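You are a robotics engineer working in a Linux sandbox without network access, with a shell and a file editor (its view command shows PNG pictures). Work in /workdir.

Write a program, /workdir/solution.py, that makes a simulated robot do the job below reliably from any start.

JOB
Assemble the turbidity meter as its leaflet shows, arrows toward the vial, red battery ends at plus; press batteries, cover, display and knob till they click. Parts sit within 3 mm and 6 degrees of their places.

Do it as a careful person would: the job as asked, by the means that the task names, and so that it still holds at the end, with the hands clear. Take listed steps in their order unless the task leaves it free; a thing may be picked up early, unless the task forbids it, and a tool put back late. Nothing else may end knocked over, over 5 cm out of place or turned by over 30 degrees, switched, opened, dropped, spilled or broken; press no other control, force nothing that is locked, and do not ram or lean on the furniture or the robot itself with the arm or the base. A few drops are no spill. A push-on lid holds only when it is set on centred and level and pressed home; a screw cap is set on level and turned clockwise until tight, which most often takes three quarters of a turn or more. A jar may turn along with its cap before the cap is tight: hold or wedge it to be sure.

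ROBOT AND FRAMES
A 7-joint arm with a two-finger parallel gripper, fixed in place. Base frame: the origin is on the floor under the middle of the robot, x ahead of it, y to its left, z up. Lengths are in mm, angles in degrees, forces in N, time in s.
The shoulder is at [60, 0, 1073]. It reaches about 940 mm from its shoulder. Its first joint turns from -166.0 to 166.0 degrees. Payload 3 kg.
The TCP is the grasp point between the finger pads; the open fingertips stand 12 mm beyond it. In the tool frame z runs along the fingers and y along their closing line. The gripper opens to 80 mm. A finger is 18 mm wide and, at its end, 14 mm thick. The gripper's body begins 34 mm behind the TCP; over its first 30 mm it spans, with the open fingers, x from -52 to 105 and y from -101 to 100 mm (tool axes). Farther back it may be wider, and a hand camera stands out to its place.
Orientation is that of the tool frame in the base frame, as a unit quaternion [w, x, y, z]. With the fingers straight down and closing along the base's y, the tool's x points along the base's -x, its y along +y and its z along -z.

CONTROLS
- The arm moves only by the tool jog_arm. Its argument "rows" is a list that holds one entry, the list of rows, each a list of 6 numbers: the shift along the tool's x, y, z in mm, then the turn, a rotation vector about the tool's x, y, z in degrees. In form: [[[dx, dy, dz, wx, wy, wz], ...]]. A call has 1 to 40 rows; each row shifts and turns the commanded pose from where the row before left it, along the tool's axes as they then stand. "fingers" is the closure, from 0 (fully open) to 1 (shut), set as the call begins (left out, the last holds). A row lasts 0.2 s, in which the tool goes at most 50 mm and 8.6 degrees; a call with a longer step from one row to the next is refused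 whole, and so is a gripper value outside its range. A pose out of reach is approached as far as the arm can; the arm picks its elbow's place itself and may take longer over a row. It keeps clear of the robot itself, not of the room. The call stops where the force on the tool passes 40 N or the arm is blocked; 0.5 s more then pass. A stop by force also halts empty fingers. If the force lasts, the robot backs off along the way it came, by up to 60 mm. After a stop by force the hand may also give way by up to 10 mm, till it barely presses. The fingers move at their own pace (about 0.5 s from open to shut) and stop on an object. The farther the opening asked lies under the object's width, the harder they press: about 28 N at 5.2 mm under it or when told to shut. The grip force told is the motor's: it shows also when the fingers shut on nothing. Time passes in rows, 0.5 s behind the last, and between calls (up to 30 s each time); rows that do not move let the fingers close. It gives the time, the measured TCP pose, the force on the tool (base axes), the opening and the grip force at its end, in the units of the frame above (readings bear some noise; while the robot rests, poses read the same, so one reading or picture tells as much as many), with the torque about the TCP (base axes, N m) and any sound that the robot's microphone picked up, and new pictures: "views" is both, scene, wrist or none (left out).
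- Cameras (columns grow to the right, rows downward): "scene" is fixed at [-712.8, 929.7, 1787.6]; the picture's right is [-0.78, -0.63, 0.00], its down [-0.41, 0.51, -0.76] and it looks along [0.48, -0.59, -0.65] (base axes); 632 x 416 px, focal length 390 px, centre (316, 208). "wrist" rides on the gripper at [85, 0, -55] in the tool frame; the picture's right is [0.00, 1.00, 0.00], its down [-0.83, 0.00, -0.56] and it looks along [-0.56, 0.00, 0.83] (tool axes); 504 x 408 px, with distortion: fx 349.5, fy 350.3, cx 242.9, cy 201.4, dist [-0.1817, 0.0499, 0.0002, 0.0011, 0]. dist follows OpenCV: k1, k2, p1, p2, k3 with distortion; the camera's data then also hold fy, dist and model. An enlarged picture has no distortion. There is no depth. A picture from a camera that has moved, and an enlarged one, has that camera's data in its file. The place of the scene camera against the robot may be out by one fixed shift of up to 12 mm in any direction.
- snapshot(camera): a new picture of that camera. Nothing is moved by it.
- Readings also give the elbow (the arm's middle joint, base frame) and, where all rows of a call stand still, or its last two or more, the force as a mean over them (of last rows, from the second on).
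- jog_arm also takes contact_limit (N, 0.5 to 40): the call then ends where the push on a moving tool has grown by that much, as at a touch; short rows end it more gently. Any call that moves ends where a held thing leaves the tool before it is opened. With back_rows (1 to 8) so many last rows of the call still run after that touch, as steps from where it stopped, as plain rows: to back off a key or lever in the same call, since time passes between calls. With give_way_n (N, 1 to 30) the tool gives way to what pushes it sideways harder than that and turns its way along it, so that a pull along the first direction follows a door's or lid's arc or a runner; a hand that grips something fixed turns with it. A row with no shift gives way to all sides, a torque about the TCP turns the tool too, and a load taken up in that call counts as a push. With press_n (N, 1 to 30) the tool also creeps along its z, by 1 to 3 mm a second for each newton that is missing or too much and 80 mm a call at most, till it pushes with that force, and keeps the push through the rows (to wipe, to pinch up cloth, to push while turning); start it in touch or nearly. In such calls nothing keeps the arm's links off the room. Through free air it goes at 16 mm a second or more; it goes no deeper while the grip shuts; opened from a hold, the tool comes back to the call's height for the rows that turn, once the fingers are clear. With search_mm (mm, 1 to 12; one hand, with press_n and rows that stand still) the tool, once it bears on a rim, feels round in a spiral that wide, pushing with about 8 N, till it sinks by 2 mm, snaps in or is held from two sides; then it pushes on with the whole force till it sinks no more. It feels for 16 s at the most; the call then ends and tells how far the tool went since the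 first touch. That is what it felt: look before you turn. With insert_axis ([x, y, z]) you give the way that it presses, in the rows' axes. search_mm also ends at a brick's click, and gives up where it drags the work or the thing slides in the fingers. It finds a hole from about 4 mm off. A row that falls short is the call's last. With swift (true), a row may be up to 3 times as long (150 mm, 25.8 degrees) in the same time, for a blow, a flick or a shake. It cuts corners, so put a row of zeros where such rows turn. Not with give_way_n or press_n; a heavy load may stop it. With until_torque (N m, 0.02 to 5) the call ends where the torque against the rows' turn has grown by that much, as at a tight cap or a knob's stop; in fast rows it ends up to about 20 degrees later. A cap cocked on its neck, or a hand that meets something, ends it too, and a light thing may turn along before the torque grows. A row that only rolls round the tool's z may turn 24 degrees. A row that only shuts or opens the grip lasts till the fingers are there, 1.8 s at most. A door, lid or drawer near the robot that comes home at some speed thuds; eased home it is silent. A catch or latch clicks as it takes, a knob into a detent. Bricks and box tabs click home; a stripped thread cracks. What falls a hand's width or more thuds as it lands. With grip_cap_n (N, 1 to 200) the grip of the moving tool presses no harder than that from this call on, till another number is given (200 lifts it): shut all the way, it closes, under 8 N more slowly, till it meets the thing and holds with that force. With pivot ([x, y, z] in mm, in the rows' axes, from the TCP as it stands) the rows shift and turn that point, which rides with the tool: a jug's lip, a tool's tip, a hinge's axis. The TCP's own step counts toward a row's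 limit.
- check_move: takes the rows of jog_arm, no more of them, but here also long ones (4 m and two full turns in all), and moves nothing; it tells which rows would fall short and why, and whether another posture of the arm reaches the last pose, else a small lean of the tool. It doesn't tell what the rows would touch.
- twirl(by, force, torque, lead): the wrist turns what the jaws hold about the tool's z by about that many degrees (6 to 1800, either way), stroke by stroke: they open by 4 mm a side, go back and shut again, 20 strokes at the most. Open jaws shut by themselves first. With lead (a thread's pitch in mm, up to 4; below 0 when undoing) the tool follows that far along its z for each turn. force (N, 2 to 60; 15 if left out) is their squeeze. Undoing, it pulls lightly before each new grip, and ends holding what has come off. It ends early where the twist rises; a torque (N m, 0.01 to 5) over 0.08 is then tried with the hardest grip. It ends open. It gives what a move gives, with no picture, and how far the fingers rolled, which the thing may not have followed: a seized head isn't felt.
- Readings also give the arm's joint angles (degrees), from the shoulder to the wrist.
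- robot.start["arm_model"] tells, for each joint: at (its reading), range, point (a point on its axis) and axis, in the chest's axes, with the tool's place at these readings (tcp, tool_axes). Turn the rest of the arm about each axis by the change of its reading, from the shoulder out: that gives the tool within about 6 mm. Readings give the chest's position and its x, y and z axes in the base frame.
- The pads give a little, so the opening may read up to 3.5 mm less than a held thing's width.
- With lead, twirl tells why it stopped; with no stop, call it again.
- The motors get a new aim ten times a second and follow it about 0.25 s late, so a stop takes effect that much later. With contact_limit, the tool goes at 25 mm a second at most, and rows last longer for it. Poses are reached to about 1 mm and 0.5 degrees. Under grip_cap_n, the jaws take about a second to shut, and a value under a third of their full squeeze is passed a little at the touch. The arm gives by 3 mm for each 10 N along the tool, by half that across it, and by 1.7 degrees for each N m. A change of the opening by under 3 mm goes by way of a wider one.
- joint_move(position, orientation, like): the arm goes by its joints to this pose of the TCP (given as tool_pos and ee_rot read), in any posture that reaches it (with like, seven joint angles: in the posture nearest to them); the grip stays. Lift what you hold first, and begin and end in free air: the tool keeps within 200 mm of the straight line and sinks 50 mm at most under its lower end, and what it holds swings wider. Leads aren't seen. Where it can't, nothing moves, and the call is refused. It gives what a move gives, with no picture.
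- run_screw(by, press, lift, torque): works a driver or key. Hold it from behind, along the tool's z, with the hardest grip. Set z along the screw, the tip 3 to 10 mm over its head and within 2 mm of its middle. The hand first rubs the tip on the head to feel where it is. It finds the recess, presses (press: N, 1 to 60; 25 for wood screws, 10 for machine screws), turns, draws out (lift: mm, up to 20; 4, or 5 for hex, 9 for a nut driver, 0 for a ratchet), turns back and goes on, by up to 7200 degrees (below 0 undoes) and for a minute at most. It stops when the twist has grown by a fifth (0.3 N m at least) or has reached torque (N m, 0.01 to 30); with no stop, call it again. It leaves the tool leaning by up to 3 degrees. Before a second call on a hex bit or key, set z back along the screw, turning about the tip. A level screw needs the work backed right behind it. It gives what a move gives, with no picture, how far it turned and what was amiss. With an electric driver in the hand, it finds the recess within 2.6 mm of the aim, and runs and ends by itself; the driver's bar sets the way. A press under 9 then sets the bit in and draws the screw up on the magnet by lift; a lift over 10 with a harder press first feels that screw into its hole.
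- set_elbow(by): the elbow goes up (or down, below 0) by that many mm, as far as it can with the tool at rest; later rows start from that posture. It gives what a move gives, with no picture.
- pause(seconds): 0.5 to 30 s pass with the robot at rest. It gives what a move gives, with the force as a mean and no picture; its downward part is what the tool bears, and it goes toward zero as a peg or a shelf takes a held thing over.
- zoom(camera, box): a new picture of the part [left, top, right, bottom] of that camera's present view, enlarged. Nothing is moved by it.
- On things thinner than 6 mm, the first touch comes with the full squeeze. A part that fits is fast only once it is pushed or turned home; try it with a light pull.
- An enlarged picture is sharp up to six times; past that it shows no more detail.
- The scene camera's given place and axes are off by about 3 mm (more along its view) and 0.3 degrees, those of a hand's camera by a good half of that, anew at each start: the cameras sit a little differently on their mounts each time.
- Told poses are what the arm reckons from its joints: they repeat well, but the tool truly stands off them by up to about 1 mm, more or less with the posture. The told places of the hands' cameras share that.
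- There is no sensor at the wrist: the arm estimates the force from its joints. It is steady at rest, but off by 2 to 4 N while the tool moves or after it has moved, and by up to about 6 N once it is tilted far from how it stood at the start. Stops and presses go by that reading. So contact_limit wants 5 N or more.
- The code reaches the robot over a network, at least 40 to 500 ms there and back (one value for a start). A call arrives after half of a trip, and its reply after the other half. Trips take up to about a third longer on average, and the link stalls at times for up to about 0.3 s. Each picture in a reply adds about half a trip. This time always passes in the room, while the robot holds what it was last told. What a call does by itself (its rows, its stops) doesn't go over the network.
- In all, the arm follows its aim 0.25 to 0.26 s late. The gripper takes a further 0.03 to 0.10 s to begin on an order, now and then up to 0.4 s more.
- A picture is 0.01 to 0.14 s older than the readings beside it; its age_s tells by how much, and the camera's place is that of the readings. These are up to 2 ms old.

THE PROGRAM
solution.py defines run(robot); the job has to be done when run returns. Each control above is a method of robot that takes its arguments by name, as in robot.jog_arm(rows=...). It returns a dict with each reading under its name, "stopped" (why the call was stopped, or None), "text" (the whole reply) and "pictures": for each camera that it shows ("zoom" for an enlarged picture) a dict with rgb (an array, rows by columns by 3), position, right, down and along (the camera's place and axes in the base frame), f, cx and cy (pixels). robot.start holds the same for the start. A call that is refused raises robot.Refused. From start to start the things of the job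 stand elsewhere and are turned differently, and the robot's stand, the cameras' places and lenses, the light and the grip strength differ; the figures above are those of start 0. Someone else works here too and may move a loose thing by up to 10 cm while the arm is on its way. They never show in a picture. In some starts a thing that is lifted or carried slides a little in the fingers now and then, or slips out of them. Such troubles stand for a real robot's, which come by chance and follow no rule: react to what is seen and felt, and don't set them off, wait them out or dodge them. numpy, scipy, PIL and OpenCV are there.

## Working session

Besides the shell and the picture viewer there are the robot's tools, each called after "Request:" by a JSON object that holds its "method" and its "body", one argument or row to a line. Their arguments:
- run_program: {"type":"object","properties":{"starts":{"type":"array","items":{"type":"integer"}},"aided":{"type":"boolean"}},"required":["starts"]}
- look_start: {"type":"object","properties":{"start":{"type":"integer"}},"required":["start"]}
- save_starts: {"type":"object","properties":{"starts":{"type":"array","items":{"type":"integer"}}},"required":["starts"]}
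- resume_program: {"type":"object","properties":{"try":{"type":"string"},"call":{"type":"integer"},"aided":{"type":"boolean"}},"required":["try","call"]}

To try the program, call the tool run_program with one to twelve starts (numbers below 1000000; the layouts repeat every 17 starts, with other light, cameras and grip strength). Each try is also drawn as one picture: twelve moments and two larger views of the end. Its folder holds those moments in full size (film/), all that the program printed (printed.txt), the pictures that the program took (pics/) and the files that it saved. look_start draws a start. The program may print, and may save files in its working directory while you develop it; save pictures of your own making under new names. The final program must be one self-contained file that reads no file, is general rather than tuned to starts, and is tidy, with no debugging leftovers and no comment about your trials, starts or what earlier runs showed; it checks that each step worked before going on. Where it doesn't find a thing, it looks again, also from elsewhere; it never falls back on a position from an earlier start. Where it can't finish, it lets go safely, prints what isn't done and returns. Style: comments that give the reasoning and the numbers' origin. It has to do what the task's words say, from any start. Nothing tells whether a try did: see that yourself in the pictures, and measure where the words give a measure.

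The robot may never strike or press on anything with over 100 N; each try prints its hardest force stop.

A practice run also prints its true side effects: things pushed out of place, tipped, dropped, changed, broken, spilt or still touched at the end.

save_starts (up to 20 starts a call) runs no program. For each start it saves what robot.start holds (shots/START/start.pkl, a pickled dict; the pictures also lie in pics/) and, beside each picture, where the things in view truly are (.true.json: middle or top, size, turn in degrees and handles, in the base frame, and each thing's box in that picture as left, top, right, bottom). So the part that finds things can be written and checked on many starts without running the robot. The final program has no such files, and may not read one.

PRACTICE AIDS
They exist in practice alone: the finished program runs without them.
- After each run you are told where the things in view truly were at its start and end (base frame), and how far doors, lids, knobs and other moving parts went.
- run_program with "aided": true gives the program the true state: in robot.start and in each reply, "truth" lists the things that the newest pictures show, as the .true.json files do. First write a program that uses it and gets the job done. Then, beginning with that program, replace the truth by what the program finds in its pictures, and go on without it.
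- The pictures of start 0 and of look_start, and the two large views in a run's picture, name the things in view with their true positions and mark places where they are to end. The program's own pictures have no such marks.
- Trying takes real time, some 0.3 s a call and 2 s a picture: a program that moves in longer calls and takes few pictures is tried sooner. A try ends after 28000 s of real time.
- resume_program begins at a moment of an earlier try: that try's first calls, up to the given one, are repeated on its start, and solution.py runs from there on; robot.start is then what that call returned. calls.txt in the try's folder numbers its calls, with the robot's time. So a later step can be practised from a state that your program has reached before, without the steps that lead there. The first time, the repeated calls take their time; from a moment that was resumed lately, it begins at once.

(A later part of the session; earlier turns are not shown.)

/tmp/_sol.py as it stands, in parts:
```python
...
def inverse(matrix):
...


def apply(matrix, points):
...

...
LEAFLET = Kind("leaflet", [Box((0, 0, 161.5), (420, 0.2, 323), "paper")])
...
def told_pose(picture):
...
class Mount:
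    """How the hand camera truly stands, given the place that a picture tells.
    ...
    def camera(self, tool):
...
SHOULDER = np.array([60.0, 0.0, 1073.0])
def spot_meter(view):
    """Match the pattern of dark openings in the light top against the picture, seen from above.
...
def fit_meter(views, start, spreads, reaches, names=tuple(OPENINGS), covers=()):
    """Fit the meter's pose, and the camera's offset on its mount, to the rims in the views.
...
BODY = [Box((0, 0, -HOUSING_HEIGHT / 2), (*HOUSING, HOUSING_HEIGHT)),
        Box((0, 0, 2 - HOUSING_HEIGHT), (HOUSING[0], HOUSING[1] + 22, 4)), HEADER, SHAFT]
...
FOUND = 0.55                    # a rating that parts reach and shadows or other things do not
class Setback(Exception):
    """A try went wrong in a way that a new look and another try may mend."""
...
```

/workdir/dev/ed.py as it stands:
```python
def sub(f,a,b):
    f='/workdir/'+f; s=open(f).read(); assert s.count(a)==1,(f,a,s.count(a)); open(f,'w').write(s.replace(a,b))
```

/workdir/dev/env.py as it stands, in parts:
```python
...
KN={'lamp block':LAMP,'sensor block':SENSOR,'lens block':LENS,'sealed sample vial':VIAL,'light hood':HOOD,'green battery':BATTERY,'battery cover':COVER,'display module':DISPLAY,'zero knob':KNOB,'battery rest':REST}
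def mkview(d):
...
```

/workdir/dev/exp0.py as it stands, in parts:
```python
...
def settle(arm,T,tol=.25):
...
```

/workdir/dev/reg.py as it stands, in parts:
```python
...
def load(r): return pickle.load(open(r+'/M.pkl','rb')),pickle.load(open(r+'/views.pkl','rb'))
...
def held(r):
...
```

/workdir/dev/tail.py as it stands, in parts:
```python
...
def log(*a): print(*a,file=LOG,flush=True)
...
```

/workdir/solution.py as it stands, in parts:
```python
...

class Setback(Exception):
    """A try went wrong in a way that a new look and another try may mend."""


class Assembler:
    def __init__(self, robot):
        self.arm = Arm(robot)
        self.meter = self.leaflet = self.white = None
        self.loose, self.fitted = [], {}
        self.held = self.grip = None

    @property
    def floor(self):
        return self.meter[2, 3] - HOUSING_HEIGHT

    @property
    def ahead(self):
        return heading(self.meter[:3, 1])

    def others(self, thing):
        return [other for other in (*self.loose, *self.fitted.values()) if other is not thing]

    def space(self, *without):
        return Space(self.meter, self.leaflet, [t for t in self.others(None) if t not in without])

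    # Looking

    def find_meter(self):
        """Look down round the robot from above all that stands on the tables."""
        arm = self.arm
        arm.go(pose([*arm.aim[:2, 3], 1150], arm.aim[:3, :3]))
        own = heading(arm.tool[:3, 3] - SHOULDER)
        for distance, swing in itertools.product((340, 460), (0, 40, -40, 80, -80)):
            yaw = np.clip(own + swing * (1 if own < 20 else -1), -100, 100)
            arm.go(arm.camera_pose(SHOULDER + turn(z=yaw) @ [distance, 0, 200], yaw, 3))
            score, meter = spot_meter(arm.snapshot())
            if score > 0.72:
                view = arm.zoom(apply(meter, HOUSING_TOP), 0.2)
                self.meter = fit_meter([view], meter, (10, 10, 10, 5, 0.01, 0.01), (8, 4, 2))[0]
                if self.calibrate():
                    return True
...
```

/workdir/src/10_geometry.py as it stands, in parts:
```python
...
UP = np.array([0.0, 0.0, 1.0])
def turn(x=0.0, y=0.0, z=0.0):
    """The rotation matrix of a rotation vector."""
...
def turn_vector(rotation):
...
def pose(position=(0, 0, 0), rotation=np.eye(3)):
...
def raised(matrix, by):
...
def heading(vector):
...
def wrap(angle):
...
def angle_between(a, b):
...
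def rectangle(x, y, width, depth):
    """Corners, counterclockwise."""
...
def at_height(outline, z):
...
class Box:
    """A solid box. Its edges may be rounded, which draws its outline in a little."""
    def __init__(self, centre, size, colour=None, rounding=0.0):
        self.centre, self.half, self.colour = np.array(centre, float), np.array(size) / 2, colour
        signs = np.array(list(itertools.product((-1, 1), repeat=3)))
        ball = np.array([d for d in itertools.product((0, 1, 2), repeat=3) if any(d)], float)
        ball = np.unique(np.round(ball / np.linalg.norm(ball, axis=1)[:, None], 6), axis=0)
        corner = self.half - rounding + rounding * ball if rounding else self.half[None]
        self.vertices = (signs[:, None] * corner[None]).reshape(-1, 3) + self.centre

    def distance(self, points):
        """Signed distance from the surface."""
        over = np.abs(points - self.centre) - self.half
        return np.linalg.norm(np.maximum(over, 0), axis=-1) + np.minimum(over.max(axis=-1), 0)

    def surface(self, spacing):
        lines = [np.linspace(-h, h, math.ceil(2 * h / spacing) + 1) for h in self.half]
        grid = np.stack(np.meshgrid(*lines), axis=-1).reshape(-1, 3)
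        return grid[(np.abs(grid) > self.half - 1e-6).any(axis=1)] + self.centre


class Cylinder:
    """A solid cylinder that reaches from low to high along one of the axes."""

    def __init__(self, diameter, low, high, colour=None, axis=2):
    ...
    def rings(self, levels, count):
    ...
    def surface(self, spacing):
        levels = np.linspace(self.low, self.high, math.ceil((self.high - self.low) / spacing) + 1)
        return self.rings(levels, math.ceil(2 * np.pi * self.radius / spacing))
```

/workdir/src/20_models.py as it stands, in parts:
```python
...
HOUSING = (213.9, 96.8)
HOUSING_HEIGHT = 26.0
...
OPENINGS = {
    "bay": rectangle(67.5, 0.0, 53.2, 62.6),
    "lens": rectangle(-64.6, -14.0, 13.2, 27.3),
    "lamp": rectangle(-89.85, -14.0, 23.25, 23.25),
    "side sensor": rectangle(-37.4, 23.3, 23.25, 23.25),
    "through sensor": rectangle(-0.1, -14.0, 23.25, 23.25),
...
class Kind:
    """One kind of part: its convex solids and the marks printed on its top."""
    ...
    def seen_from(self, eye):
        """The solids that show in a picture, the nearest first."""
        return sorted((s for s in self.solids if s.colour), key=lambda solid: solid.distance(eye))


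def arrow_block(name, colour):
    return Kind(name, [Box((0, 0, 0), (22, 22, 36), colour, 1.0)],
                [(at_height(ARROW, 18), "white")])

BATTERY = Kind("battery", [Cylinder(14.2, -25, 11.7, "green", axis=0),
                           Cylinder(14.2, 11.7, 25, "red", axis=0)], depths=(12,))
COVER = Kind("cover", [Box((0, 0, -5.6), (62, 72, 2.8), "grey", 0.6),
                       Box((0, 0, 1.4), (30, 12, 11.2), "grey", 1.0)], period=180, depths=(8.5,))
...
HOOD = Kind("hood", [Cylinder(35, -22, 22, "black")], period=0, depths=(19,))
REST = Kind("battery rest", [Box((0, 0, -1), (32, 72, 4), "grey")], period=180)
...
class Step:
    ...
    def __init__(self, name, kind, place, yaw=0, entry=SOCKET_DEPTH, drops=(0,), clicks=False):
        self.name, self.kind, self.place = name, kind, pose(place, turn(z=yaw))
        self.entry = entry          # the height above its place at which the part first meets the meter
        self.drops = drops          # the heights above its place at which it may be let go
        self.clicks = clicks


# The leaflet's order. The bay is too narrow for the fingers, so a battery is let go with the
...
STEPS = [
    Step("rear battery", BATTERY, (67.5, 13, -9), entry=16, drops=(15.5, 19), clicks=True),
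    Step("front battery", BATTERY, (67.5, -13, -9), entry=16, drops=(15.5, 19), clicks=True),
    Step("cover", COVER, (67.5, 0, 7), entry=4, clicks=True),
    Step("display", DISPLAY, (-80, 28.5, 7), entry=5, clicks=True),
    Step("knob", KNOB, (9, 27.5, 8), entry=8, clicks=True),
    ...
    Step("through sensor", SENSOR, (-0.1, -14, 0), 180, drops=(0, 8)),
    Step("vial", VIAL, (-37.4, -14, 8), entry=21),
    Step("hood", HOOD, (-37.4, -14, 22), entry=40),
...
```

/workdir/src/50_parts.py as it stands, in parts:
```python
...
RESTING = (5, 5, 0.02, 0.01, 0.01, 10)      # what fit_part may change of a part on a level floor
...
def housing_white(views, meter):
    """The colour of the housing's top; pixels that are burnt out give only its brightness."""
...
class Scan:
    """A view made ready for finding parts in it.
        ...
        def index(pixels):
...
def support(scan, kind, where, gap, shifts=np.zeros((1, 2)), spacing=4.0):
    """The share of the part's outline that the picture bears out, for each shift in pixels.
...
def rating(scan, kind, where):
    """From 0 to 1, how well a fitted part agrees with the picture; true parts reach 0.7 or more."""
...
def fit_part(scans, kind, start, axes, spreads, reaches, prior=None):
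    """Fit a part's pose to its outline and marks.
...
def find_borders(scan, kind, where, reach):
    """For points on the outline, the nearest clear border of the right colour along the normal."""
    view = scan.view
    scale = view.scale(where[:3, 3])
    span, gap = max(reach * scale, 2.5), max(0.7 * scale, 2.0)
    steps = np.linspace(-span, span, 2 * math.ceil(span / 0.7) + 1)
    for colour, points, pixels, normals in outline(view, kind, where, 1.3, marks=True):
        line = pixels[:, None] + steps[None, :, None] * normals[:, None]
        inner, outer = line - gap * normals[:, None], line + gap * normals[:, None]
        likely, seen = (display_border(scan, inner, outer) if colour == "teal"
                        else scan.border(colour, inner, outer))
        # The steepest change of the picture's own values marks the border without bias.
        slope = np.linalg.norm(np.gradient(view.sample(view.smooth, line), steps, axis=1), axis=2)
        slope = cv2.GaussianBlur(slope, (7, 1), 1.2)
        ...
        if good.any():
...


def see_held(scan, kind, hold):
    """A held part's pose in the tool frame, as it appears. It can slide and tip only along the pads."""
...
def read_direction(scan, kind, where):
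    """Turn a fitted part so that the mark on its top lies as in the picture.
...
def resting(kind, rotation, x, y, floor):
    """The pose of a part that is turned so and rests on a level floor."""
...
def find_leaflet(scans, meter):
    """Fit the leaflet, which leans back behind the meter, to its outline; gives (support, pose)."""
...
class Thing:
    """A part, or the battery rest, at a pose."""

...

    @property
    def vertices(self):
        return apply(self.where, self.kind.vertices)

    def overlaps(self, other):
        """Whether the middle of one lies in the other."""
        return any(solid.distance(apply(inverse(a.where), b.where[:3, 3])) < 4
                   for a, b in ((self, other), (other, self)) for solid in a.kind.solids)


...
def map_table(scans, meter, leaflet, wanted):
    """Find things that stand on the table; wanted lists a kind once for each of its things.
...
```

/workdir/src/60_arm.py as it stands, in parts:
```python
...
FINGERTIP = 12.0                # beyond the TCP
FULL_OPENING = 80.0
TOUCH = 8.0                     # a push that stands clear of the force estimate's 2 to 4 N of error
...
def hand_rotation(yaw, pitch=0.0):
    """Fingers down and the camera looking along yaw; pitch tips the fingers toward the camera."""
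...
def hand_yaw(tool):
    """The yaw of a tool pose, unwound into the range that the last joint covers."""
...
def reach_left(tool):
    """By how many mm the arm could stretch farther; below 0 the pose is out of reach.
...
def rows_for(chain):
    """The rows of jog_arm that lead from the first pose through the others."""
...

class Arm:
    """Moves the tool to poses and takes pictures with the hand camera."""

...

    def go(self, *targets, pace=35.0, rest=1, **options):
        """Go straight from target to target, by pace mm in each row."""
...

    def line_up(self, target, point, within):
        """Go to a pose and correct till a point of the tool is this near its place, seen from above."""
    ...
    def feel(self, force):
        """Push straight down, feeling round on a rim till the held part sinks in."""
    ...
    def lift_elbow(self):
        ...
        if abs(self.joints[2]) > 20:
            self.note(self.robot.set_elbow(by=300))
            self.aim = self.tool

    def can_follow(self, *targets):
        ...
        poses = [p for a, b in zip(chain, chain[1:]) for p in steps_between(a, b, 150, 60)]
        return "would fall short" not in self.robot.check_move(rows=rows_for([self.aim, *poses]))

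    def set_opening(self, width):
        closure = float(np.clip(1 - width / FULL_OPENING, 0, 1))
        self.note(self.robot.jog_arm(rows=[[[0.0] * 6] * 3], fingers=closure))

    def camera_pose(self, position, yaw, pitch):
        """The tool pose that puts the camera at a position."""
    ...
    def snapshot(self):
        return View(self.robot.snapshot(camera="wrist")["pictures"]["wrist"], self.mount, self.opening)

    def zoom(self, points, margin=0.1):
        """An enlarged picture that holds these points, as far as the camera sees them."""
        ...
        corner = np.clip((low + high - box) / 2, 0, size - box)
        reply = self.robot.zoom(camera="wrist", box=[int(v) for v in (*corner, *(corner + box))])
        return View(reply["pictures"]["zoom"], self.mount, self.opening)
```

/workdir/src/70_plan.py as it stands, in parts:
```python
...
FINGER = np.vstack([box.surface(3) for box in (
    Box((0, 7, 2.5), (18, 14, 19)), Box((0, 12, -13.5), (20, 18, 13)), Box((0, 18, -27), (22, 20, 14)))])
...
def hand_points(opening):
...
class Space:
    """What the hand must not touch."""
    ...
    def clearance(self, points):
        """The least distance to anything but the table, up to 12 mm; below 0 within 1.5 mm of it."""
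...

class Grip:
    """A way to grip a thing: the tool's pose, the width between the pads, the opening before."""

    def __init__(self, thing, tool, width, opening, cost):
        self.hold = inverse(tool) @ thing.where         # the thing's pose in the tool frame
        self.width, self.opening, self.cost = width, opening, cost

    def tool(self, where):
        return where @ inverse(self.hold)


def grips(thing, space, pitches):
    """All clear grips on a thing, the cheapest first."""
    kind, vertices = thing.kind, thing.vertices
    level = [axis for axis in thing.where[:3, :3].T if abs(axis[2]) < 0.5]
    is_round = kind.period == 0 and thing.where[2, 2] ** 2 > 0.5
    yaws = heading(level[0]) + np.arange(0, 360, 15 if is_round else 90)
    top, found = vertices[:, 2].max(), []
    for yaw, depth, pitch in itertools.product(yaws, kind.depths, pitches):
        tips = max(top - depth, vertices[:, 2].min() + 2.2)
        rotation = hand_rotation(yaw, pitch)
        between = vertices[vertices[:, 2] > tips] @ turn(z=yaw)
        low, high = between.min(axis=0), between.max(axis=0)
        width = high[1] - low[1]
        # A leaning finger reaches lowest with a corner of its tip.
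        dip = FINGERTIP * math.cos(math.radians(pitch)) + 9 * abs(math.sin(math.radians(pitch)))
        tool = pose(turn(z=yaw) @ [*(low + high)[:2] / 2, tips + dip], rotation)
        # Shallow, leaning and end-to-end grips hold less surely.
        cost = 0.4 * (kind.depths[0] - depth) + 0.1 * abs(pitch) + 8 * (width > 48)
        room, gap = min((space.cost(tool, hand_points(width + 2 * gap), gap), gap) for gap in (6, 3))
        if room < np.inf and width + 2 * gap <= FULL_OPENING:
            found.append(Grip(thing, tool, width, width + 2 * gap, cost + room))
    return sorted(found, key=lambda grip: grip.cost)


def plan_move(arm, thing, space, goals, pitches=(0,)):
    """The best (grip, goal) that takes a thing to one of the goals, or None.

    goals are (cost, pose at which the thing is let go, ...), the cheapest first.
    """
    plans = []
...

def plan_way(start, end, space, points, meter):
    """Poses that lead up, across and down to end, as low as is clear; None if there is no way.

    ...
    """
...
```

View /workdir/dev/v.png

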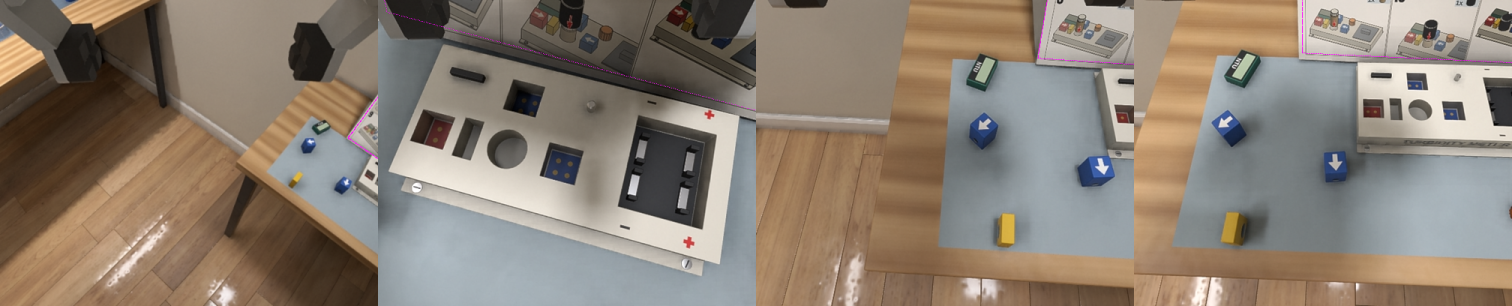

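```bash
cd /workdir/dev && python - <<'E'
from ed import sub
sub('src/50_parts.py','''    span, gap = max(reach * scale, 2.5), max(0.7 * scale, 2.0)
''','''    # The leaflet is sampled farther from its edge, so that its printed lines do not count.
    span, gap = max(reach * scale, 2.5), max((3 if kind is LEAFLET else 0.7) * scale, 2.0)
''')
E
cat > t.py <<'E'
from reg import *
def f(r):
    (M,white,L),V=load(r); i0=[t for t,d in V].index('survey'); ds=[d for t,d in V[i0:i0+5]]
    tl=[t for _,d in V[:i0+6] for t in d['truth'] if t['name']=='leaflet'][0]; o=[r[14:]]
    for ds in (ds,ds+[V[i0-7][1]], ds+[V[i0-8][1]]):
        vs=[mkview(d) for d in ds]
        q,L=find_leaflet([Scan(v,white,[apply(M,BODY[0].vertices)]) for v in vs],M)
        e=apply(inverse(M),apply(L,[0,0,161.5]))-apply(inverse(M),tl['centre']); o+=[round(q,2),e[:2].round(1)]
    return o
with Pool(2) as P:
    for l in P.map(f,sorted(glob.glob('/workdir/runs/01[34]*'))): print(*l)
E
export OMP_NUM_THREADS=1 OPENBLAS_NUM_THREADS=1; python t.py; sed -n 1,16p ../runs/013_start0/log.txt | cut -c1-330; grep -h -i -E 'short|reach' ../runs/014*/log.txt | cut -c1-300
```

```text
013_start0 0.13 [3.6 8.6] 0.16 [-0.7 -1.4] 0.23 [-1.1 -1.4]
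013_start1 0.32 [-0.6 -2.4] 0.32 [-0.6 -2.6] 0.34 [-0.7 -2.5]
014_start2 0.31 [ 0.9 -1.3] 0.31 [ 0.8 -1.4] 0.39 [ 0.8 -1.5]
014_start3 0.31 [-1.5 -2.5] 0.31 [-1.4 -2.6] 0.39 [ 0.3 -2.6]
014_start4 0.32 [-1.  -0.5] 0.32 [-1.  -0.6] 0.39 [ 1.9 -0.6]
014_start5 0.32 [-1.8 -1.2] 0.32 [-1.8 -1.2] 0.36 [ 0.6 -1.2]
014_start6 0.18 [ 0.  -1.9] 0.17 [-0.1 -1.7] 0.23 [ 0.1 -1.9]
014_start7 0.31 [-0.4 -1.3] 0.31 [-0.4 -1.3] 0.36 [-2.2 -1.3]
   1 r6  1.8 [78.3, 393.9, 1150.1] [-0.2, -0.3, 0.0] 80.1 
   2 r14  5.3 [79.6, 420.9, 1214.1] [-1.7, -0.4, -1.9] 80.1 
   4 r10  8.6 [346.5, 310.7, 1213.5] [0.1, -0.1, -0.9] 80.1 
   7 r10  12.3 [540.0, 484.6, 1040.7] [-1.0, 0.4, -1.0] 80.1 
   8 r7  14.3 [574.4, 520.0, 891.3] [0.1, 0.5, 0.1] 80.1 
   10 r14  18.0 [574.3, 520.3, 891.3] [-2.2, 0.5, -0.9] 80.1 
   12 r25  24.0 [574.5, 520.5, 891.3] [-1.8, 0.4, 0.0] 80.1 
   14 r15  27.9 [574.2, 520.5, 891.5] [-0.6, 0.4, 0.0] 80.1 
   16 r30  34.2 [580.2, 526.2, 892.1] [-1.2, -0.8, 0.0] 80.1 out of reach, approached as far as the arm can: row 26 (row 26: the arm is stretched; short by 1.0 mm and 3.0 degrees)
   18 r9  37.1 [529.1, 452.9, 889.2] [-0.6, -0.1, -0.5] 80.1 
calibrated True [571.34 516.26 765.52] [-0.69  1.51 -0.64] [-0.41 -1.63 -2.01] [215.48 202.37 182.21]
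   20 r2  39.0 [528.2, 452.2, 914.2] [-0.7, -1.2, 0.5] 80.1 
   21 r3 {'fingers': 0.0} 40.2 [528.3, 452.2, 914.3] [-0.3, -1.3, 0.2] 80.1 
   22 r11  43.1 [300.0, 632.0, 1030.8] [-0.2, 0.4, -1.5] 80.1 
   24 r6  45.2 [405.7, 543.8, 1031.6] [-0.5, 0.6, -0.4] 80.1 
   26 r6  47.3 [508.1, 450.2, 1032.1] [-0.6, -0.5, -0.4] 80.1 
```

```bash
cd /workdir/dev && python - <<'E'
from ed import sub
s=open('/workdir/src/70_plan.py').read()
a=s.index('class Grip:'); b=s.index('def plan_way(')
s=s[:a]+'''class Grip:
    """A way to grip a thing: the tool's pose on it and the width between the pads."""

    def __init__(self, where, tool, width, cost):
        self.where, self.hold = where, inverse(tool) @ where    # hold: its pose in the tool frame
        self.width, self.cost = width, cost
        self.opening = self.seen = None     # before the grip shuts; the hold as a picture shows it

    def tool(self, where):
        return where @ inverse(self.hold)


class Goal:
    """A pose in which a thing is to end, and the height above it at which it is let go."""

    def __init__(self, cost, where, drop=0):
        self.cost, self.where, self.drop = cost, where, drop


def grips(thing, nimble):
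    """Ways to grip a thing, the cheapest first.

    A plain grip comes straight down on its middle. A nimble one may lean and sit off the middle,
    which holds less surely but reaches farther, fits beside a wall and can stand a thing up.
    """
    kind, middle, found = thing.kind, thing.where[:3, 3], []
    on_end = kind.period == 0 and abs(thing.where[2, 2]) > 0.9
    pitches = (0,) if not nimble else range(-48, 49, 12) if thing.upright else range(-35, 66, 5)
    for spin, column, sign in itertools.product(range(0, 90, 15 if on_end else 90), range(3), (1, -1)):
        where = thing.where @ pose(rotation=turn(z=spin))
        closing = sign * where[:3, column]
        if abs(closing[2]) > 0.4:
            continue
        frame = turn(z=heading(closing) - 90) @ turn(x=math.degrees(math.asin(closing[2])))
        local = (apply(where, kind.vertices) - middle) @ frame
        bottom, top = local[:, 2].min(), local[:, 2].max()
        for pitch in pitches:
            # A leaning finger reaches lowest with a corner of its tip.
            dip = FINGERTIP * math.cos(math.radians(pitch)) + 9 * abs(math.sin(math.radians(pitch)))
            levels = [top - depth for depth in kind.depths] if thing.upright else [-dip, 4 - dip, 8 - dip]
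            for rank, tips in enumerate(sorted({max(level, bottom + 2.2) for level in levels})):
                between = local[local[:, 2] > tips]
                low, high = between.min(axis=0), between.max(axis=0)
                width, far = high[1] - low[1], max((high[0] - low[0]) / 2 - 6, 5) * (not thing.upright)
                for offset in {0, 5, -5, far, -far} if nimble else (0,):
                    place = [(low[0] + high[0]) / 2 + offset, (low[1] + high[1]) / 2, tips + dip]
                    tool = pose(middle + frame @ place, frame @ hand_rotation(0, pitch))
                    cost = 1.6 * rank + 0.1 * abs(pitch) + 0.5 * abs(offset) + 8 * (width > 48)
                    found.append(Grip(where, tool, width, cost))
    return sorted((grip for grip in found if grip.width + 6 <= FULL_OPENING), key=lambda grip: grip.cost)


def plan_moves(thing, space, goals, nimble=False):
    """Yield (cost, grip, goal) for clear ways to take a thing to one of the goals, the best first."""
    goals, plans = sorted(goals, key=lambda goal: goal.cost), []
    releases = np.array([raised(goal.where, goal.drop) for goal in goals]).reshape(-1, 4, 4)
    for grip in grips(thing, nimble) if goals else ():
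        while plans and plans[0][0] <= grip.cost + goals[0].cost:
            yield plans.pop(0)
        pick, points = grip.tool(grip.where), hand_points(grip.width + 6)
        # The wider the fingers open, the more error they allow, if there is room.
        room, grip.opening = min((space.cost(pick, hand_points(opening), gap), opening) for gap in (6, 3)
                                 for opening in [min(grip.width + 2 * gap, FULL_OPENING)])
        if room == np.inf:
            continue
        # The fingers have to close level and come from above at the goal too.
        puts, best = releases @ inverse(grip.hold), (np.inf, None)
        for i in np.flatnonzero((np.abs(puts[:, 2, 1]) < 0.2) & (puts[:, 2, 2] < -0.35)):
            cost = goals[i].cost + abs(hand_yaw(puts[i]) - hand_yaw(pick)) / 200
            if cost < best[0]:
                best = min(best, (cost + space.cost(puts[i], points), goals[i]), key=lambda plan: plan[0])
        if best[1] is not None:
            plans.append((grip.cost + room + best[0], grip, best[1]))
            plans.sort(key=lambda plan: plan[0])
    yield from plans


'''+s[b:]
open('/workdir/src/70_plan.py','w').write(s)

sub('src/50_parts.py','''    def overlaps(self''','''    @property
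    def upright(self):
        return self.where[2, 2] > math.cos(math.radians(3))

    def overlaps(self''')
sub('src/10_geometry.py','''        self.centre, self.half, self.colour = np.array(centre, float), np.array(size) / 2, colour
''','''        self.centre, self.half = np.array(centre, float), np.array(size) / 2
        self.colour, self.rounding = colour, rounding
''')
sub('src/10_geometry.py','''        return grid[(np.abs(grid) > self.half - 1e-6).any(axis=1)] + self.centre
''','''        return grid[(np.abs(grid) > self.half - 1e-6).any(axis=1)] + self.centre

    def above(self, z):
        cut = UP * max(z - self.centre[2] + self.half[2], 0)
        return Box(self.centre + cut / 2, 2 * self.half - cut, self.colour, self.rounding)
''')
sub('src/10_geometry.py','''        return self.rings(levels, math.ceil(2 * np.pi * self.radius / spacing))
''','''        return self.rings(levels, math.ceil(2 * np.pi * self.radius / spacing))

    def above(self, z):
        return Cylinder(2 * self.radius, max(self.low, z), self.high, self.colour)
''')
sub('src/20_models.py','''key=lambda solid: solid.distance(eye))
''','''key=lambda solid: solid.distance(eye))

    def above(self, z):
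        """What shows of the part when it is sunk in a socket up to z."""
        return Kind(self.name, [solid.above(z) for solid in self.solids], self.marks, self.period)
''')
sub('src/20_models.py','''        self.clicks = clicks
''','''        self.clicks = clicks
        self.shown = kind if clicks else kind.above(-place[2])
''')
sub('src/20_models.py','(-37.4, -14, 8), entry=21),','(-37.4, -14, 8), entry=21, drops=(3.5,)),')

s=open('/workdir/src/60_arm.py').read()
a=s.index('class Arm:'); b=s.index('    def go(self')
s=s[:a]+'''class Setback(Exception):
    """A try went wrong in a way that a new look and another try may mend."""


class Arm:
    """Moves the tool to poses and takes pictures with the hand camera."""

    def __init__(self, robot):
        self.robot, self.clicks = robot, 0
        self.note(robot.start)
        self.aim = self.tool            # the commanded pose, from which the rows count
        self.lens = robot.start["pictures"]["wrist"]
        self.mount = Mount([self.tool], [told_pose(self.lens)])

    def call(self, control, **arguments):
        try:
            return getattr(self.robot, control)(**arguments)
        except self.robot.Refused as refusal:
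            raise Setback(f"the robot refused {control} ({refusal})") from refusal

    def note(self, reply):
        w, x, y, z = reply["ee_rot"]
        self.tool = pose(reply["tool_pos"], Rotation.from_quat([x, y, z, w]).as_matrix())
        self.opening, self.joints = reply["opening"], reply["joint angles"]
        self.clicks += any(word in str(reply.get("heard")) for word in ("snap", "click"))

    def is_at(self, target, shift, angle):
        error = inverse(target) @ self.tool
        return np.linalg.norm(error[:3, 3]) < shift and np.linalg.norm(turn_vector(error[:3, :3])) < angle

    def jog(self, poses, **options):
        """One call through closely spaced poses; False if the arm was stopped or fell short."""
        reply = self.call("jog_arm", rows=rows_for([self.aim, *poses]), **options)
        self.note(reply)
        if reply["stopped"] or "press_n" in options or not self.is_at(poses[-1], 6, 3):
            self.aim = self.tool
            return False
        # The joints stick by some tenths of a mm at random, so the reading corrects the aim in part.
        error = inverse(poses[-1]) @ self.tool
        self.aim = poses[-1] @ pose(0.4 * error[:3, 3], turn(*0.4 * turn_vector(error[:3, :3])))
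        return True

'''+s[b:]
s=s.replace('self.robot.set_elbow(by=300)','self.call("set_elbow", by=300)').replace('self.robot.check_move(','self.call("check_move", ')
s=s.replace('self.robot.jog_arm(rows=[[[0.0]','self.call("jog_arm", rows=[[[0.0]').replace('self.robot.snapshot(','self.call("snapshot", ').replace('self.robot.zoom(','self.call("zoom", ')
open('/workdir/src/60_arm.py','w').write(s)
E
cat > /workdir/src/80_job.py <<'E'


# ---------------------------------------------------------------------------------------------
# The job
# ---------------------------------------------------------------------------------------------

HOUSING_TOP = at_height(rectangle(0, 0, *HOUSING), 0)
# Rows of pictures of the table, from the front, from above and from low down: the camera's x,
# y and z in the meter's frame and the hand's pitch.
SWEEPS = (((-280, -140, 0, 140, 280), -170, 330, 6), ((330, 200, 0, -200, -330), -60, 330, -4),
          ((-210, -70, 70, 210), -210, 230, -2))
TRIES = 8                       # for each step; a try that only clears the way counts too


class Assembler:
    def __init__(self, robot):
        self.arm = Arm(robot)
        self.meter = self.leaflet = self.white = None
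        self.loose, self.fitted = [], {}
        self.fallen = set()     # kinds of which a part may lie any way up, also on the housing
        self.held = self.grip = None

    @property
    def floor(self):
        return self.meter[2, 3] - HOUSING_HEIGHT

    @property
    def ahead(self):
        return heading(self.meter[:3, 1])

    def others(self, *without):
        return [thing for thing in (*self.loose, *self.fitted.values()) if thing not in without]

    def space(self, *without):
        return Space(self.meter, self.leaflet, self.others(*without))

    # Looking

    def find_meter(self):
        """Look down round the robot from above all that stands on the tables."""
        arm = self.arm
        arm.go(pose([*arm.aim[:2, 3], 1150], arm.aim[:3, :3]))
        own = heading(arm.tool[:3, 3] - SHOULDER)
        for distance, swing in itertools.product((340, 460), (0, 40, -40, 80, -80)):
            yaw = np.clip(own + swing * (1 if own < 20 else -1), -100, 100)
            arm.go(arm.camera_pose(SHOULDER + turn(z=yaw) @ [distance, 0, 200], yaw, 3))
            score, meter = spot_meter(arm.snapshot())
            if score > 0.72:
                view = arm.zoom(apply(meter, HOUSING_TOP), 0.2)
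                self.meter = fit_meter([view], meter, (10, 10, 10, 5, 0.01, 0.01), (8, 4, 2))[0]
                if self.calibrate():
                    return True
                arm.go(raised(arm.aim, 200))
        return False

    def calibrate(self):
        """Measure the meter, the leaflet and the camera's errors from six turns and leans of the hand."""
        arm, tools, views = self.arm, [], []
        arm.go(pose(apply(self.meter, [0, -80, 280]), hand_rotation(self.ahead)), rest=2)
        wide = arm.snapshot()
        for yaw, pitch, y in ((0, 20, -30), (-80, 0, 0), (0, 0, 0), (80, 0, 0), (170, 0, 0), (0, -20, -80)):
            arm.go(pose(apply(self.meter, [0, y, 130]), hand_rotation(self.ahead + yaw, pitch)), rest=2)
            tools.append(arm.tool)
            views.append(arm.zoom(apply(self.meter, HOUSING_TOP), 0.02))
        arm.mount = Mount(tools, [view.told for view in views])
        for view in views:
            view.place(arm.mount)
        self.meter, arm.mount.offset, miss, count = fit_meter(
            views, self.meter, (10, 10, 10, 5, 2, 0.2), (6, 3, 1.5, 0.8))
        if miss > 0.4 or count < 600:
            return False
        for view in (wide, *views):
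            view.place(arm.mount)
        self.white = housing_white(views, self.meter)
        housing = [apply(self.meter, BODY[0].vertices)]
        self.leaflet = find_leaflet([Scan(view, self.white, housing) for view in (wide, *views)], self.meter)
        return True

    def survey(self):
        """Map the loose things. If one is missing, look again from other places."""
        arm, scans = self.arm, []
        wanted = [step.kind for step in STEPS if step not in self.fitted] + [REST]
        covers = [apply(self.meter, at_height(outline, 0)) for outline in OPENINGS.values()]
        covers += [thing.vertices for thing in self.fitted.values()]
        self.rise()
        arm.set_opening(FULL_OPENING)
        for places, y, height, pitch in SWEEPS:
            for x in places:
                tools = [arm.camera_pose(apply(self.meter, [x * share, y, height]), self.ahead, pitch)
                         for share in (1, 0.9, 0.8, 0.7, 0.5)]
                if self.look_from(tools):
                    view = arm.zoom(apply(self.meter, at_height(rectangle(x, -20, 300, 350), -20)), 0)
                    scans.append(Scan(view, self.white, covers))
            self.loose = map_table(scans, self.meter, self.leaflet, wanted, self.fallen)
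            kinds = [thing.kind for thing in self.loose]
            missing = {kind for kind in wanted if kinds.count(kind) < wanted.count(kind)}
            if not missing:
                break
            if places is not SWEEPS[0][0]:
                self.fallen |= missing - {REST}
        for thing in self.loose:
            if thing.kind in self.fallen:
                self.inspect(thing)

    def look_from(self, tools):
        """Go to the first of these poses that is clear and within reach; False if none is."""
        space, points = self.space(), hand_points(self.arm.opening)
        for tool in tools:
            if (reach_left(tool) > 15 and space.clearance(apply(tool, points)) > 10
                    and self.arm.can_follow(tool)):
                self.travel(tool)
                return True
        return False

    def look_at(self, point, swing):
        """Bring the camera before a point, to look at it along a line swing degrees off ahead."""
        tools = []
        for share, back in itertools.product((1, 0.5, 0), (90, 150, 210, 270)):
            yaw = self.ahead + swing * share
            # The camera looks 34 degrees off the fingers.
            pitch = 34 - math.degrees(math.atan2(back, 170))
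            tools.append(self.arm.camera_pose(point + turn(z=yaw) @ [-back, 0, 170], yaw, pitch))
        return self.look_from(tools)

    def scan(self, thing, margin=0.35):
        """A close picture of a thing, with what stands before it masked."""
        view = self.arm.zoom(thing.vertices, margin)
        eye = view.camera[:3, 3]
        distance = np.linalg.norm((thing.where[:3, 3] - eye)[:2])
        before = [other.vertices for other in self.others(thing)
                  if thing is not self.held and other.vertices[:, 2].max() > thing.where[2, 3]
                  and np.linalg.norm((other.where[:3, 3] - eye)[:2]) < distance - 8]
        return Scan(view, self.white, before, any_ground=thing is self.held or thing not in self.loose)

    def inspect(self, thing):
        """Find out from three sides how a thing lies."""
        scans = [self.scan(thing, 0.7) for swing in (-60, 0, 60) if self.look_at(thing.where[:3, 3], swing)]
        if scans:
            thing.where = settle(scans, thing, (self.floor, self.floor + REST_HEIGHT, self.meter[2, 3]))

    def measure_loose(self, thing):
        """Measure a thing close up."""
        scan, kind = self.scan(thing, 0.5), thing.kind
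        where = fit_part([scan], kind, thing.where, np.eye(3), RESTING, (7, 4, 2, 1))
        where = read_direction([scan], kind, where)
        if rating(scan, kind, where) < FOUND:
            raise Setback(f"the {kind.name} is not where it was")
        thing.where = where

    def measure_held(self):
        """Follow a slide of the held part.

        One picture tells the distance poorly, but with the same error each time. So only the
        change since the grip shut counts, and only if it explains the picture clearly better.
        """
        grip, kind = self.grip, self.held.kind
        self.held.where = self.arm.tool @ grip.hold
        scan = self.scan(self.held)
        seen = see_held(scan, kind, grip.hold)
        if grip.seen is None:
            grip.seen = seen
            return
        now, *before = (support(scan, kind, scan.view.tool @ hold, 0.6, spacing=1.5)[0]
                        for hold in (seen, grip.seen, grip.hold))
        if now > max(before) + 0.17:
            grip.hold = pose(grip.hold[:3, 3] + seen[:3, 3] - grip.seen[:3, 3],
                             seen[:3, :3] @ grip.seen[:3, :3].T @ grip.hold[:3, :3])
            grip.seen = seen

    def meter_here(self):
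        """The meter's pose as seen from this posture, in which the arm has its own small error."""
        view = self.arm.zoom(apply(self.meter, HOUSING_TOP), 0)
        self.held.where = self.arm.tool @ self.grip.hold
        filled = {"bay" if step.kind is COVER else step.name for step in self.fitted}
        meter, _, miss, count = fit_meter(
            [view], self.meter, (0.7, 0.7, 0.05, 0.1, 0.001, 0.001), (2, 1),
            [name for name in OPENINGS if name not in filled], [thing.vertices for thing in self.others()])
        return meter if count > 40 and miss < 0.3 else self.meter

    def measure_seated(self, step, thing):
        """The pose of a part that is in or on its place, or None if no picture shows it there."""
        for swing in (None, 0, 70, -70):
            if swing is not None and not self.look_at(thing.where[:3, 3], swing):
                continue
            score, where = see_seated(self.scan(thing), step, thing.where)
            if score > FOUND:
                return where
        return None

    # Moving

    def rise(self, height=90):
        """Go straight up till the TCP is this high above the housing."""
        self.arm.go(raised(self.arm.aim, max(self.meter[2, 3] + height - self.arm.aim[2, 3], 0)), pace=15)

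    def travel(self, target):
        """Go to a pose over all that stands on the table."""
        arm, points = self.arm, hand_points(self.arm.opening)
        if self.held:
            carried = np.vstack([solid.surface(5) for solid in self.held.kind.solids])
            points = np.vstack([points, apply(self.grip.hold, carried)])
        for _ in range(3):
            way = plan_way(arm.aim, target, self.space(self.held), points, self.meter)
            if way is None:
                raise Setback("there is no clear way")
            arm.go(*way, pace=20 if self.held else 35, rest=2)
            self.check_hold()
            if arm.is_at(target, 3, 1.5):
                return
            arm.lift_elbow()
        raise Setback("the arm did not get there")

    def check_hold(self):
        # The pads give, so the opening reads up to 3.5 mm less than the part's width.
        if self.held and self.arm.opening < self.grip.width - 4:
            name, self.held = self.held.kind.name, None
            raise Setback(f"the {name} is not in the fingers")

    def choose(self, thing, goals, nimble=False):
        """The best (grip, goal) for a thing that the arm's joints allow as well, or None."""
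        for _, grip, goal in itertools.islice(plan_moves(thing, self.space(thing), goals, nimble), 12):
            pick, put = grip.tool(grip.where), raised(grip.tool(goal.where), goal.drop)
            if self.arm.can_follow(raised(pick, 70), pick, raised(pick, 70), raised(put, 60), put):
                return grip, goal
        return None

    def pick(self, thing, goals, nimble=False):
        """Take a thing in a grip that suits one of the goals; gives that goal, or None if none does."""
        arm = self.arm
        for _ in range(3):
            plan = self.choose(thing, goals, nimble)
            if plan is None:
                return None
            grip, goal = plan
            thing.where = grip.where        # a round thing counts as turned to suit the grip
            arm.set_opening(grip.opening)
            self.travel(raised(grip.tool(grip.where), 62))
            self.measure_loose(thing)
            target = grip.tool(thing.where)
            if (np.linalg.norm(turn_vector(thing.where[:3, :3] @ grip.where[:3, :3].T)) < 12
                    and self.space(thing).cost(target, hand_points(grip.opening)) < np.inf):
                break
        else:
            raise Setback(f"the {thing.kind.name} was seen differently each time")
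        # A last look with the fingertips just above it, as someone may have moved it meanwhile.
        above = raised(target, thing.vertices[:, 2].max() + 5 - apply(target, FINGER)[:, 2].min())
        if not arm.go(above, pace=15, contact_limit=TOUCH):
            raise Setback("the hand touched something on its way down")
        if not is_still_there(self.scan(thing), thing):
            raise Setback(f"the {thing.kind.name} has moved")
        if not arm.go(target, pace=6, contact_limit=TOUCH):
            raise Setback("the hand touched something on its way down")
        arm.set_opening(0)
        if arm.opening > grip.width + 2.5:
            arm.set_opening(grip.opening)
            raise Setback(f"the {thing.kind.name} lies askew in the fingers")
        # The pads centre the part and square it up; along them it stays where it was.
        along = apply(inverse(arm.tool), thing.where[:3, 3]) * [1, 0, 1] + grip.hold[:3, 3] * [0, 1, 0]
        grip.hold = pose(along, grip.hold[:3, :3])
        self.held, self.grip = thing, grip
        self.check_hold()
        self.measure_held()
        return goal

    def let_go(self):
        arm, self.held = self.arm, None
        arm.set_opening(self.grip.width + 6)
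        arm.go(raised(arm.aim, 50), pace=12, rest=2)

    def set_down(self, goal):
        """Put the held thing on the table."""
        self.travel(raised(self.grip.tool(goal.where), goal.drop + 25))
        self.measure_held()
        self.arm.go(raised(self.grip.tool(goal.where), goal.drop or -1.5), pace=4, contact_limit=TOUCH)
        self.check_hold()
        self.held.where = goal.where
        self.let_go()

    # Clearing the way

    def free_places(self, thing, step, keep_off=None):
        """Goals on the table in front of the meter, from where the thing can go on to its step.

        A quarter turn is the most that one grip allows, so a thing that is not upright may be
        laid on its side, with its top toward the robot.
        """
        kind, space = thing.kind, self.space(thing)
        taken = np.vstack([apply(other.where, solid.surface(10)) for other in self.others(thing)
                           for solid in other.kind.solids] + [apply(self.meter, BODY[1].surface(10))])
        grid = np.array([(x, y, 0) for x in range(-240, 241, 20) for y in (-110, -130)])
        spots = apply(self.meter, grid)[:, :2]
        room = np.linalg.norm(spots[:, None] - taken[None, :, :2], axis=2).min(axis=1) - max(kind.size) * 0.6
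        costs = 0.3 * np.maximum(35 - room, 0) + np.abs(grid[:, 0]) / 150
        if keep_off is not None:        # by the half width of the gripper's body and some more
            costs += 0.2 * np.maximum(140 - np.linalg.norm(spots - keep_off[:2], axis=1), 0)
        goals, free = [], room > 5
        for _ in range(4):
            if not free.any():
                break
            i = np.argmin(np.where(free, costs, np.inf))
            free &= np.linalg.norm(spots - spots[i], axis=1) > 50
            for yaw in range(0, 360, 30):
                level = turn(z=yaw) @ self.meter[:3, :3]
                where = resting(kind, level, *spots[i], self.floor)
                onward = next(plan_moves(Thing(kind, where), space, self.goals(step)), [25])[0]
                goals.append(Goal(costs[i] + min(onward, 25), where))
                if not thing.upright:
                    goals += [Goal(goals[-1].cost + drop, where, drop) for drop in (6, 12)]
                    goals += [Goal(costs[i] + 50 + drop + angle_between(side[:, 2], -self.meter[:3, 1]) / 10,
                                   resting(kind, side, *spots[i], self.floor), drop)
                              for roll in range(0, 360, 90) for drop in (0, 6)
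                              for side in [level @ turn(y=90) @ turn(z=roll)]]
        return goals

    def step_of(self, thing):
        return next(step for step in STEPS if step.kind is thing.kind and step not in self.fitted)

    def move_aside(self, thing, keep_off=None, depth=2):
        """Bring a thing to a free place, or else one that hems it in; False if nothing can be done."""
        goals = self.free_places(thing, self.step_of(thing), keep_off)
        goal = self.pick(thing, goals, nimble=True)
        if goal is not None:
            self.set_down(goal)
            return True
        movable = [other for other in self.loose if other.kind is not REST]
        for _, grip, _ in itertools.islice(plan_moves(thing, self.space(*movable), goals, True), depth * 2):
            hand = apply(grip.tool(grip.where), hand_points(grip.opening))
            for other in movable:
                if (other is not thing and other.distance(hand) < 3
                        and self.move_aside(other, thing.where[:3, 3], depth - 1)):
                    return True
        return False

    # Assembling

    def goals(self, step):
        """The poses from which a part ends in its place."""
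        kind = step.kind
        if kind is BATTERY:         # a battery may roll, which lets the hand lean away from the leaflet
            turns = [(0, turn()), (3, turn(x=8)), (3, turn(x=-8))]
        else:
            turns = [(0, turn(z=yaw)) for yaw in range(0, 360, kind.period or 15)]
        return [Goal(cost + 0.3 * (drop - step.drops[0]), self.meter @ step.place @ pose(rotation=spin), drop)
                for cost, spin in turns for drop in step.drops]

    def fetch(self, step):
        """Get a part for this step into the hand and give the goal that the grip suits.

        If no plain grip fits both ends, the part goes by way of a free place, and None is given.
        """
        things = sorted((thing for thing in self.loose if thing.kind is step.kind),
                        key=lambda thing: (not thing.upright, np.linalg.norm(thing.where[:3, 3] - SHOULDER)))
        if not things:
            raise Setback(f"the {step.kind.name} was not found")
        for thing in things:
            goal = self.pick(thing, self.goals(step)) if thing.upright else None
            if goal is not None:
                return goal
        if not any(self.move_aside(thing) for thing in things):
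            raise Setback(f"no grip on the {step.kind.name} is clear")
        return None

    def insert(self, step, goal):
        """Line the held part up with its place and put it in."""
        arm, grip, clicks = self.arm, self.grip, self.arm.clicks
        for _ in range(3):
            self.measure_held()
            seat = grip.tool(self.meter_here() @ inverse(self.meter) @ goal.where)
            foot = apply(grip.hold, [0, 0, -step.kind.size[2] / 2])
            arm.line_up(raised(seat, max(step.entry, goal.drop) + 3), foot, 0.4)
            self.check_hold()
            arm.go(raised(seat, goal.drop or -2), pace=3, contact_limit=TOUCH)
            self.check_hold()

            def is_in():
                if step.clicks:
                    return step.kind is BATTERY or arm.clicks > clicks
                return arm.tool[2, 3] - seat[2, 3] < max(goal.drop + 2, step.entry - 8)

            if not is_in():
                arm.feel(20 if step.clicks else 9)
                self.check_hold()
            if is_in():
                return
            arm.go(raised(seat, step.entry + 12), pace=8, rest=2)
            self.check_hold()
        raise Setback(f"the {step.kind.name} would not go in")

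    def press(self, thing, forces):
        """Press a part down with the shut fingers, harder each time, till it clicks."""
        arm, clicks = self.arm, self.arm.clicks
        arm.set_opening(0)
        top = thing.where[:3, 3] + UP * (thing.kind.size[2] / 2 + FINGERTIP)
        tool = pose(top, hand_rotation(self.ahead))
        self.travel(raised(tool, 25))
        arm.go(raised(tool, 5), pace=10, contact_limit=TOUCH)
        for force in forces:
            arm.go(raised(tool, -14), pace=2, contact_limit=force)
            if arm.clicks > clicks:
                break
        arm.go(raised(tool, 45), pace=15, rest=2)
        arm.set_opening(FULL_OPENING)

    def finish(self, step, clicks):
        """Check the part that was let go at its place, and press it home if it is not."""
        seat = self.meter @ step.place
        thing = Thing(step.kind, raised(seat, CLIP_HEIGHT * (step.kind is BATTERY)))
        for _ in range(3):
            where = self.measure_seated(step, thing)
            if where is None:
                break
            thing.where, off = where, inverse(seat) @ where
            turned = step.kind.period and abs(wrap(heading(off[:3, 0]) * 360 / step.kind.period)) > 12
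            if np.hypot(*off[:2, 3]) > 4.5 or turned:
                break
            if self.arm.clicks > clicks if step.clicks else off[2, 3] < 2.5:
                self.fitted[step] = Thing(step.kind, seat)
                return
            self.press(thing, (15, 25) if step.clicks else (TOUCH,))
            thing.where = seat
        raise Setback(f"the {step.kind.name} is not in its place")

    def assemble(self, step):
        """One try at a step."""
        arm = self.arm
        arm.lift_elbow()
        goal = self.fetch(step)
        if goal is None:
            return
        thing = self.held
        self.travel(raised(self.grip.tool(goal.where), step.entry + 12))
        clicks = arm.clicks
        try:
            self.insert(step, goal)
        except Setback:
            if self.held:
                raise
            # It slipped out right above its place, so it may have fallen in.
            arm.go(raised(arm.aim, 10), pace=5)
        self.let_go()
        self.loose.remove(thing)
        self.finish(step, clicks)

    def free_hand(self):
        """Put what the hand holds on a free place or, if there is no way to one, down where it is."""
        if not self.held:
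            return
        grip, space = self.grip, self.space(self.held)
        points = hand_points(grip.width + 6)
        places = [(goal.cost + space.cost(put, points), goal)
                  for goal in self.free_places(self.held, self.step_of(self.held))
                  for put in [raised(grip.tool(goal.where), goal.drop)] if put[2, 2] < -0.35]
        for cost, goal in sorted(places, key=lambda place: place[0])[:4]:
            if self.held and cost < np.inf and self.arm.can_follow(raised(grip.tool(goal.where), 25)):
                try:
                    self.set_down(goal)
                except Setback:
                    continue
        if self.held:
            self.arm.go(raised(self.arm.aim, self.floor - self.arm.aim[2, 3]), pace=5, contact_limit=TOUCH)
            self.let_go()

    def complete(self, step):
        """Try a step till it is done; gives the last setback if it cannot be."""
        setback, stale = "no way to it was found", False
        for _ in range(TRIES):
            try:
                if stale:
                    self.free_hand()
                    self.survey()
                    stale = False
                self.assemble(step)
            except Setback as error:
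                print(f"{step.name}: {error}; looking again.")
                self.fallen.add(step.kind)
                setback, stale = str(error), True
            if step in self.fitted:
                return None
        return setback

    def work(self):
        """Do the steps in their order; gives the reason if the job had to be left."""
        if not self.find_meter():
            return "the meter was not found"
        self.survey()
        for step in STEPS:
            setback = self.complete(step)
            if setback:
                return setback
        return None


def run(robot):
    assembler = Assembler(robot)
    try:
        reason = assembler.work()
    except Setback as setback:
        reason = str(setback)
    if assembler.leaflet is not None:
        assembler.free_hand()
        assembler.rise(150)
    if reason:
        left = ", ".join(step.name for step in STEPS if step not in assembler.fitted)
        print(f"Not done: {left}, because {reason}.")
    else:
        print("The meter is assembled.")
E
python - <<'E'
from ed import sub
sub('src/50_parts.py','''    def overlaps(self, other):
        """Whether the middle of one lies in the other."""
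        return any(solid.distance(apply(inverse(a.where), b.where[:3, 3])) < 4
                   for a, b in ((self, other), (other, self)) for solid in a.kind.solids)''','''    def distance(self, points):
        local = apply(inverse(self.where), points)
        return min(np.min(solid.distance(local)) for solid in self.kind.solids)

    def overlaps(self, other):
        """Whether the middle of one lies in the other."""
        return min(self.distance(other.where[:3, 3]), other.distance(self.where[:3, 3])) < 4''')
E
cat > sim.py <<'E'
# offline planning of whole layouts with true poses; sim.py [shake seed count]
from env import *
from multiprocessing import Pool
cv2.setNumThreads(1)
def layouts():
    if not os.path.exists('lay.pkl'): pickle.dump([survey(i)[1:] for i in range(17)],open('lay.pkl','wb'))
    return pickle.load(open('lay.pkl','rb'))
class FakeArm:
    def can_follow(s,*a): return True
    def lift_elbow(s): pass
class Sim(Assembler):
    def __init__(s,i):
        tr,M=layouts()[i]; s.meter=M; s.arm=FakeArm(); s.fitted={}; s.held=None; s.log=[]; s.loose=[]
        for t in tr:
            if t['name']=='leaflet':
                c=apply(inverse(M),t['centre']); s.leaflet=M@pose((c[0],c[1]-92.6-1.5,-23),turn(x=-35))
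            elif t['name'] in KN: s.loose.append(Thing(KN[t['name']],pose(t['centre'],turn(z=t['yaw']))))
        s.at=pose(apply(M,[0,-80,200]),hand_rotation(s.ahead))
    def way(s,target,pts,thing):
        if plan_way(s.at,target,s.space(thing),pts,s.meter) is None: s.log.append('NOWAY')
        s.at=target
    def pick(s,thing,goals,nimble=False):
        p=s.choose(thing,goals,nimble)
        if p is None: return None
        g,goal=p; thing.where=g.where; s.way(raised(g.tool(g.where),62),hand_points(g.opening),None); s.at=g.tool(g.where)
        pts=np.vstack([hand_points(g.width),apply(g.hold,np.vstack([x.surface(5) for x in thing.kind.solids]))])
        s.way(raised(g.tool(goal.where),goal.drop+(25 if nimble else 30+20*(thing.kind is HOOD))),pts,thing); s.held=thing
        if nimble: s.log.append('%s%s lean %.0f>%.0f off %.0f d%d'%(thing.kind.name[:4],apply(inverse(s.meter),thing.where[:3,3])[:2].round().astype(int),angle_between(g.tool(g.where)[:3,2],-UP),angle_between(g.tool(goal.where)[:3,2],-UP),g.hold[0,3],goal.drop))
        return goal
    def set_down(s,goal): s.held.where=goal.where; s.held=None
    def go(s):
        for st in STEPS:
            for n in range(8):
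                try: goal=s.fetch(st)
                except Setback as e: s.log.append('FAIL %s %s'%(st.name,[apply(inverse(s.meter),t.where[:3,3])[:2].round() for t in s.loose if t.kind is st.kind])); return
                if goal is not None: s.loose.remove(s.held); s.held=None; s.fitted[st]=Thing(st.kind,s.meter@st.place); break
            else: s.log.append('LOOP '+st.name); return
def one(i):
    s=Sim(i); t0=time.time(); n=len(s.loose); s.go(); return i,n,'%.0fs'%(time.time()-t0),*s.log
if __name__=='__main__':
    layouts()
    with Pool(2) as P:
        for r in P.imap(one,range(17)): print(*r)
E
export OMP_NUM_THREADS=1 OPENBLAS_NUM_THREADS=1; time python sim.py
```

```text
0 12 3s disp[-249   43] lean 12>12 off -2 d0
1 12 8s disp[ -36 -112] lean 0>0 off 0 d0 disp[ -60 -130] lean 0>0 off 0 d0 disp[ -60 -130] lean 0>0 off 0 d0 disp[ -60 -130] lean 0>0 off 0 d0 disp[ -60 -130] lean 0>0 off 0 d0 disp[ -60 -130] lean 0>0 off 0 d0 disp[ -60 -130] lean 0>0 off 0 d0 disp[ -60 -130] lean 0>0 off 0 d0 LOOP display
2 12 6s disp[-209    6] lean 24>24 off 0 d0 lamp[121 -28] lean 12>12 off -4 d0
3 12 41s FAIL knob [array([-116.,   10.])]
4 12 6s cove[223  16] lean 24>24 off -5 d0 lens[-298   39] lean 12>12 off -4 d0
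5 12 4s batt[241  30] lean 24>24 off 4 d0 disp[-278   67] lean 24>24 off -4 d0
6 12 34s disp[179 -44] lean 0>0 off 0 d0 knob[125   8] lean 12>12 off -3 d0 sens[-286  -22] lean 12>12 off 4 d0
7 12 29s FAIL knob [array([216., 147.])]
8 12 1s
9 12 2s
10 12 3s batt[245  51] lean 24>24 off 4 d0
11 12 6s disp[-202  -48] lean 0>0 off 0 d0 lens[-283   80] lean 24>24 off -8 d0
12 12 2s
13 12 3s lamp[-252   66] lean 12>12 off 4 d0
14 12 5s disp[-245 -105] lean 0>0 off 0 d0 lens[-276   87] lean 36>36 off -7 d0
15 12 2s
16 12 40s batt[210 -99] lean 24>24 off -9 d0 disp[-216  -40] lean 0>0 off 0 d0 FAIL knob [array([130.,  32.])]
real	2m4.888s
user	3m20.602s
sys	0m0.304s
```

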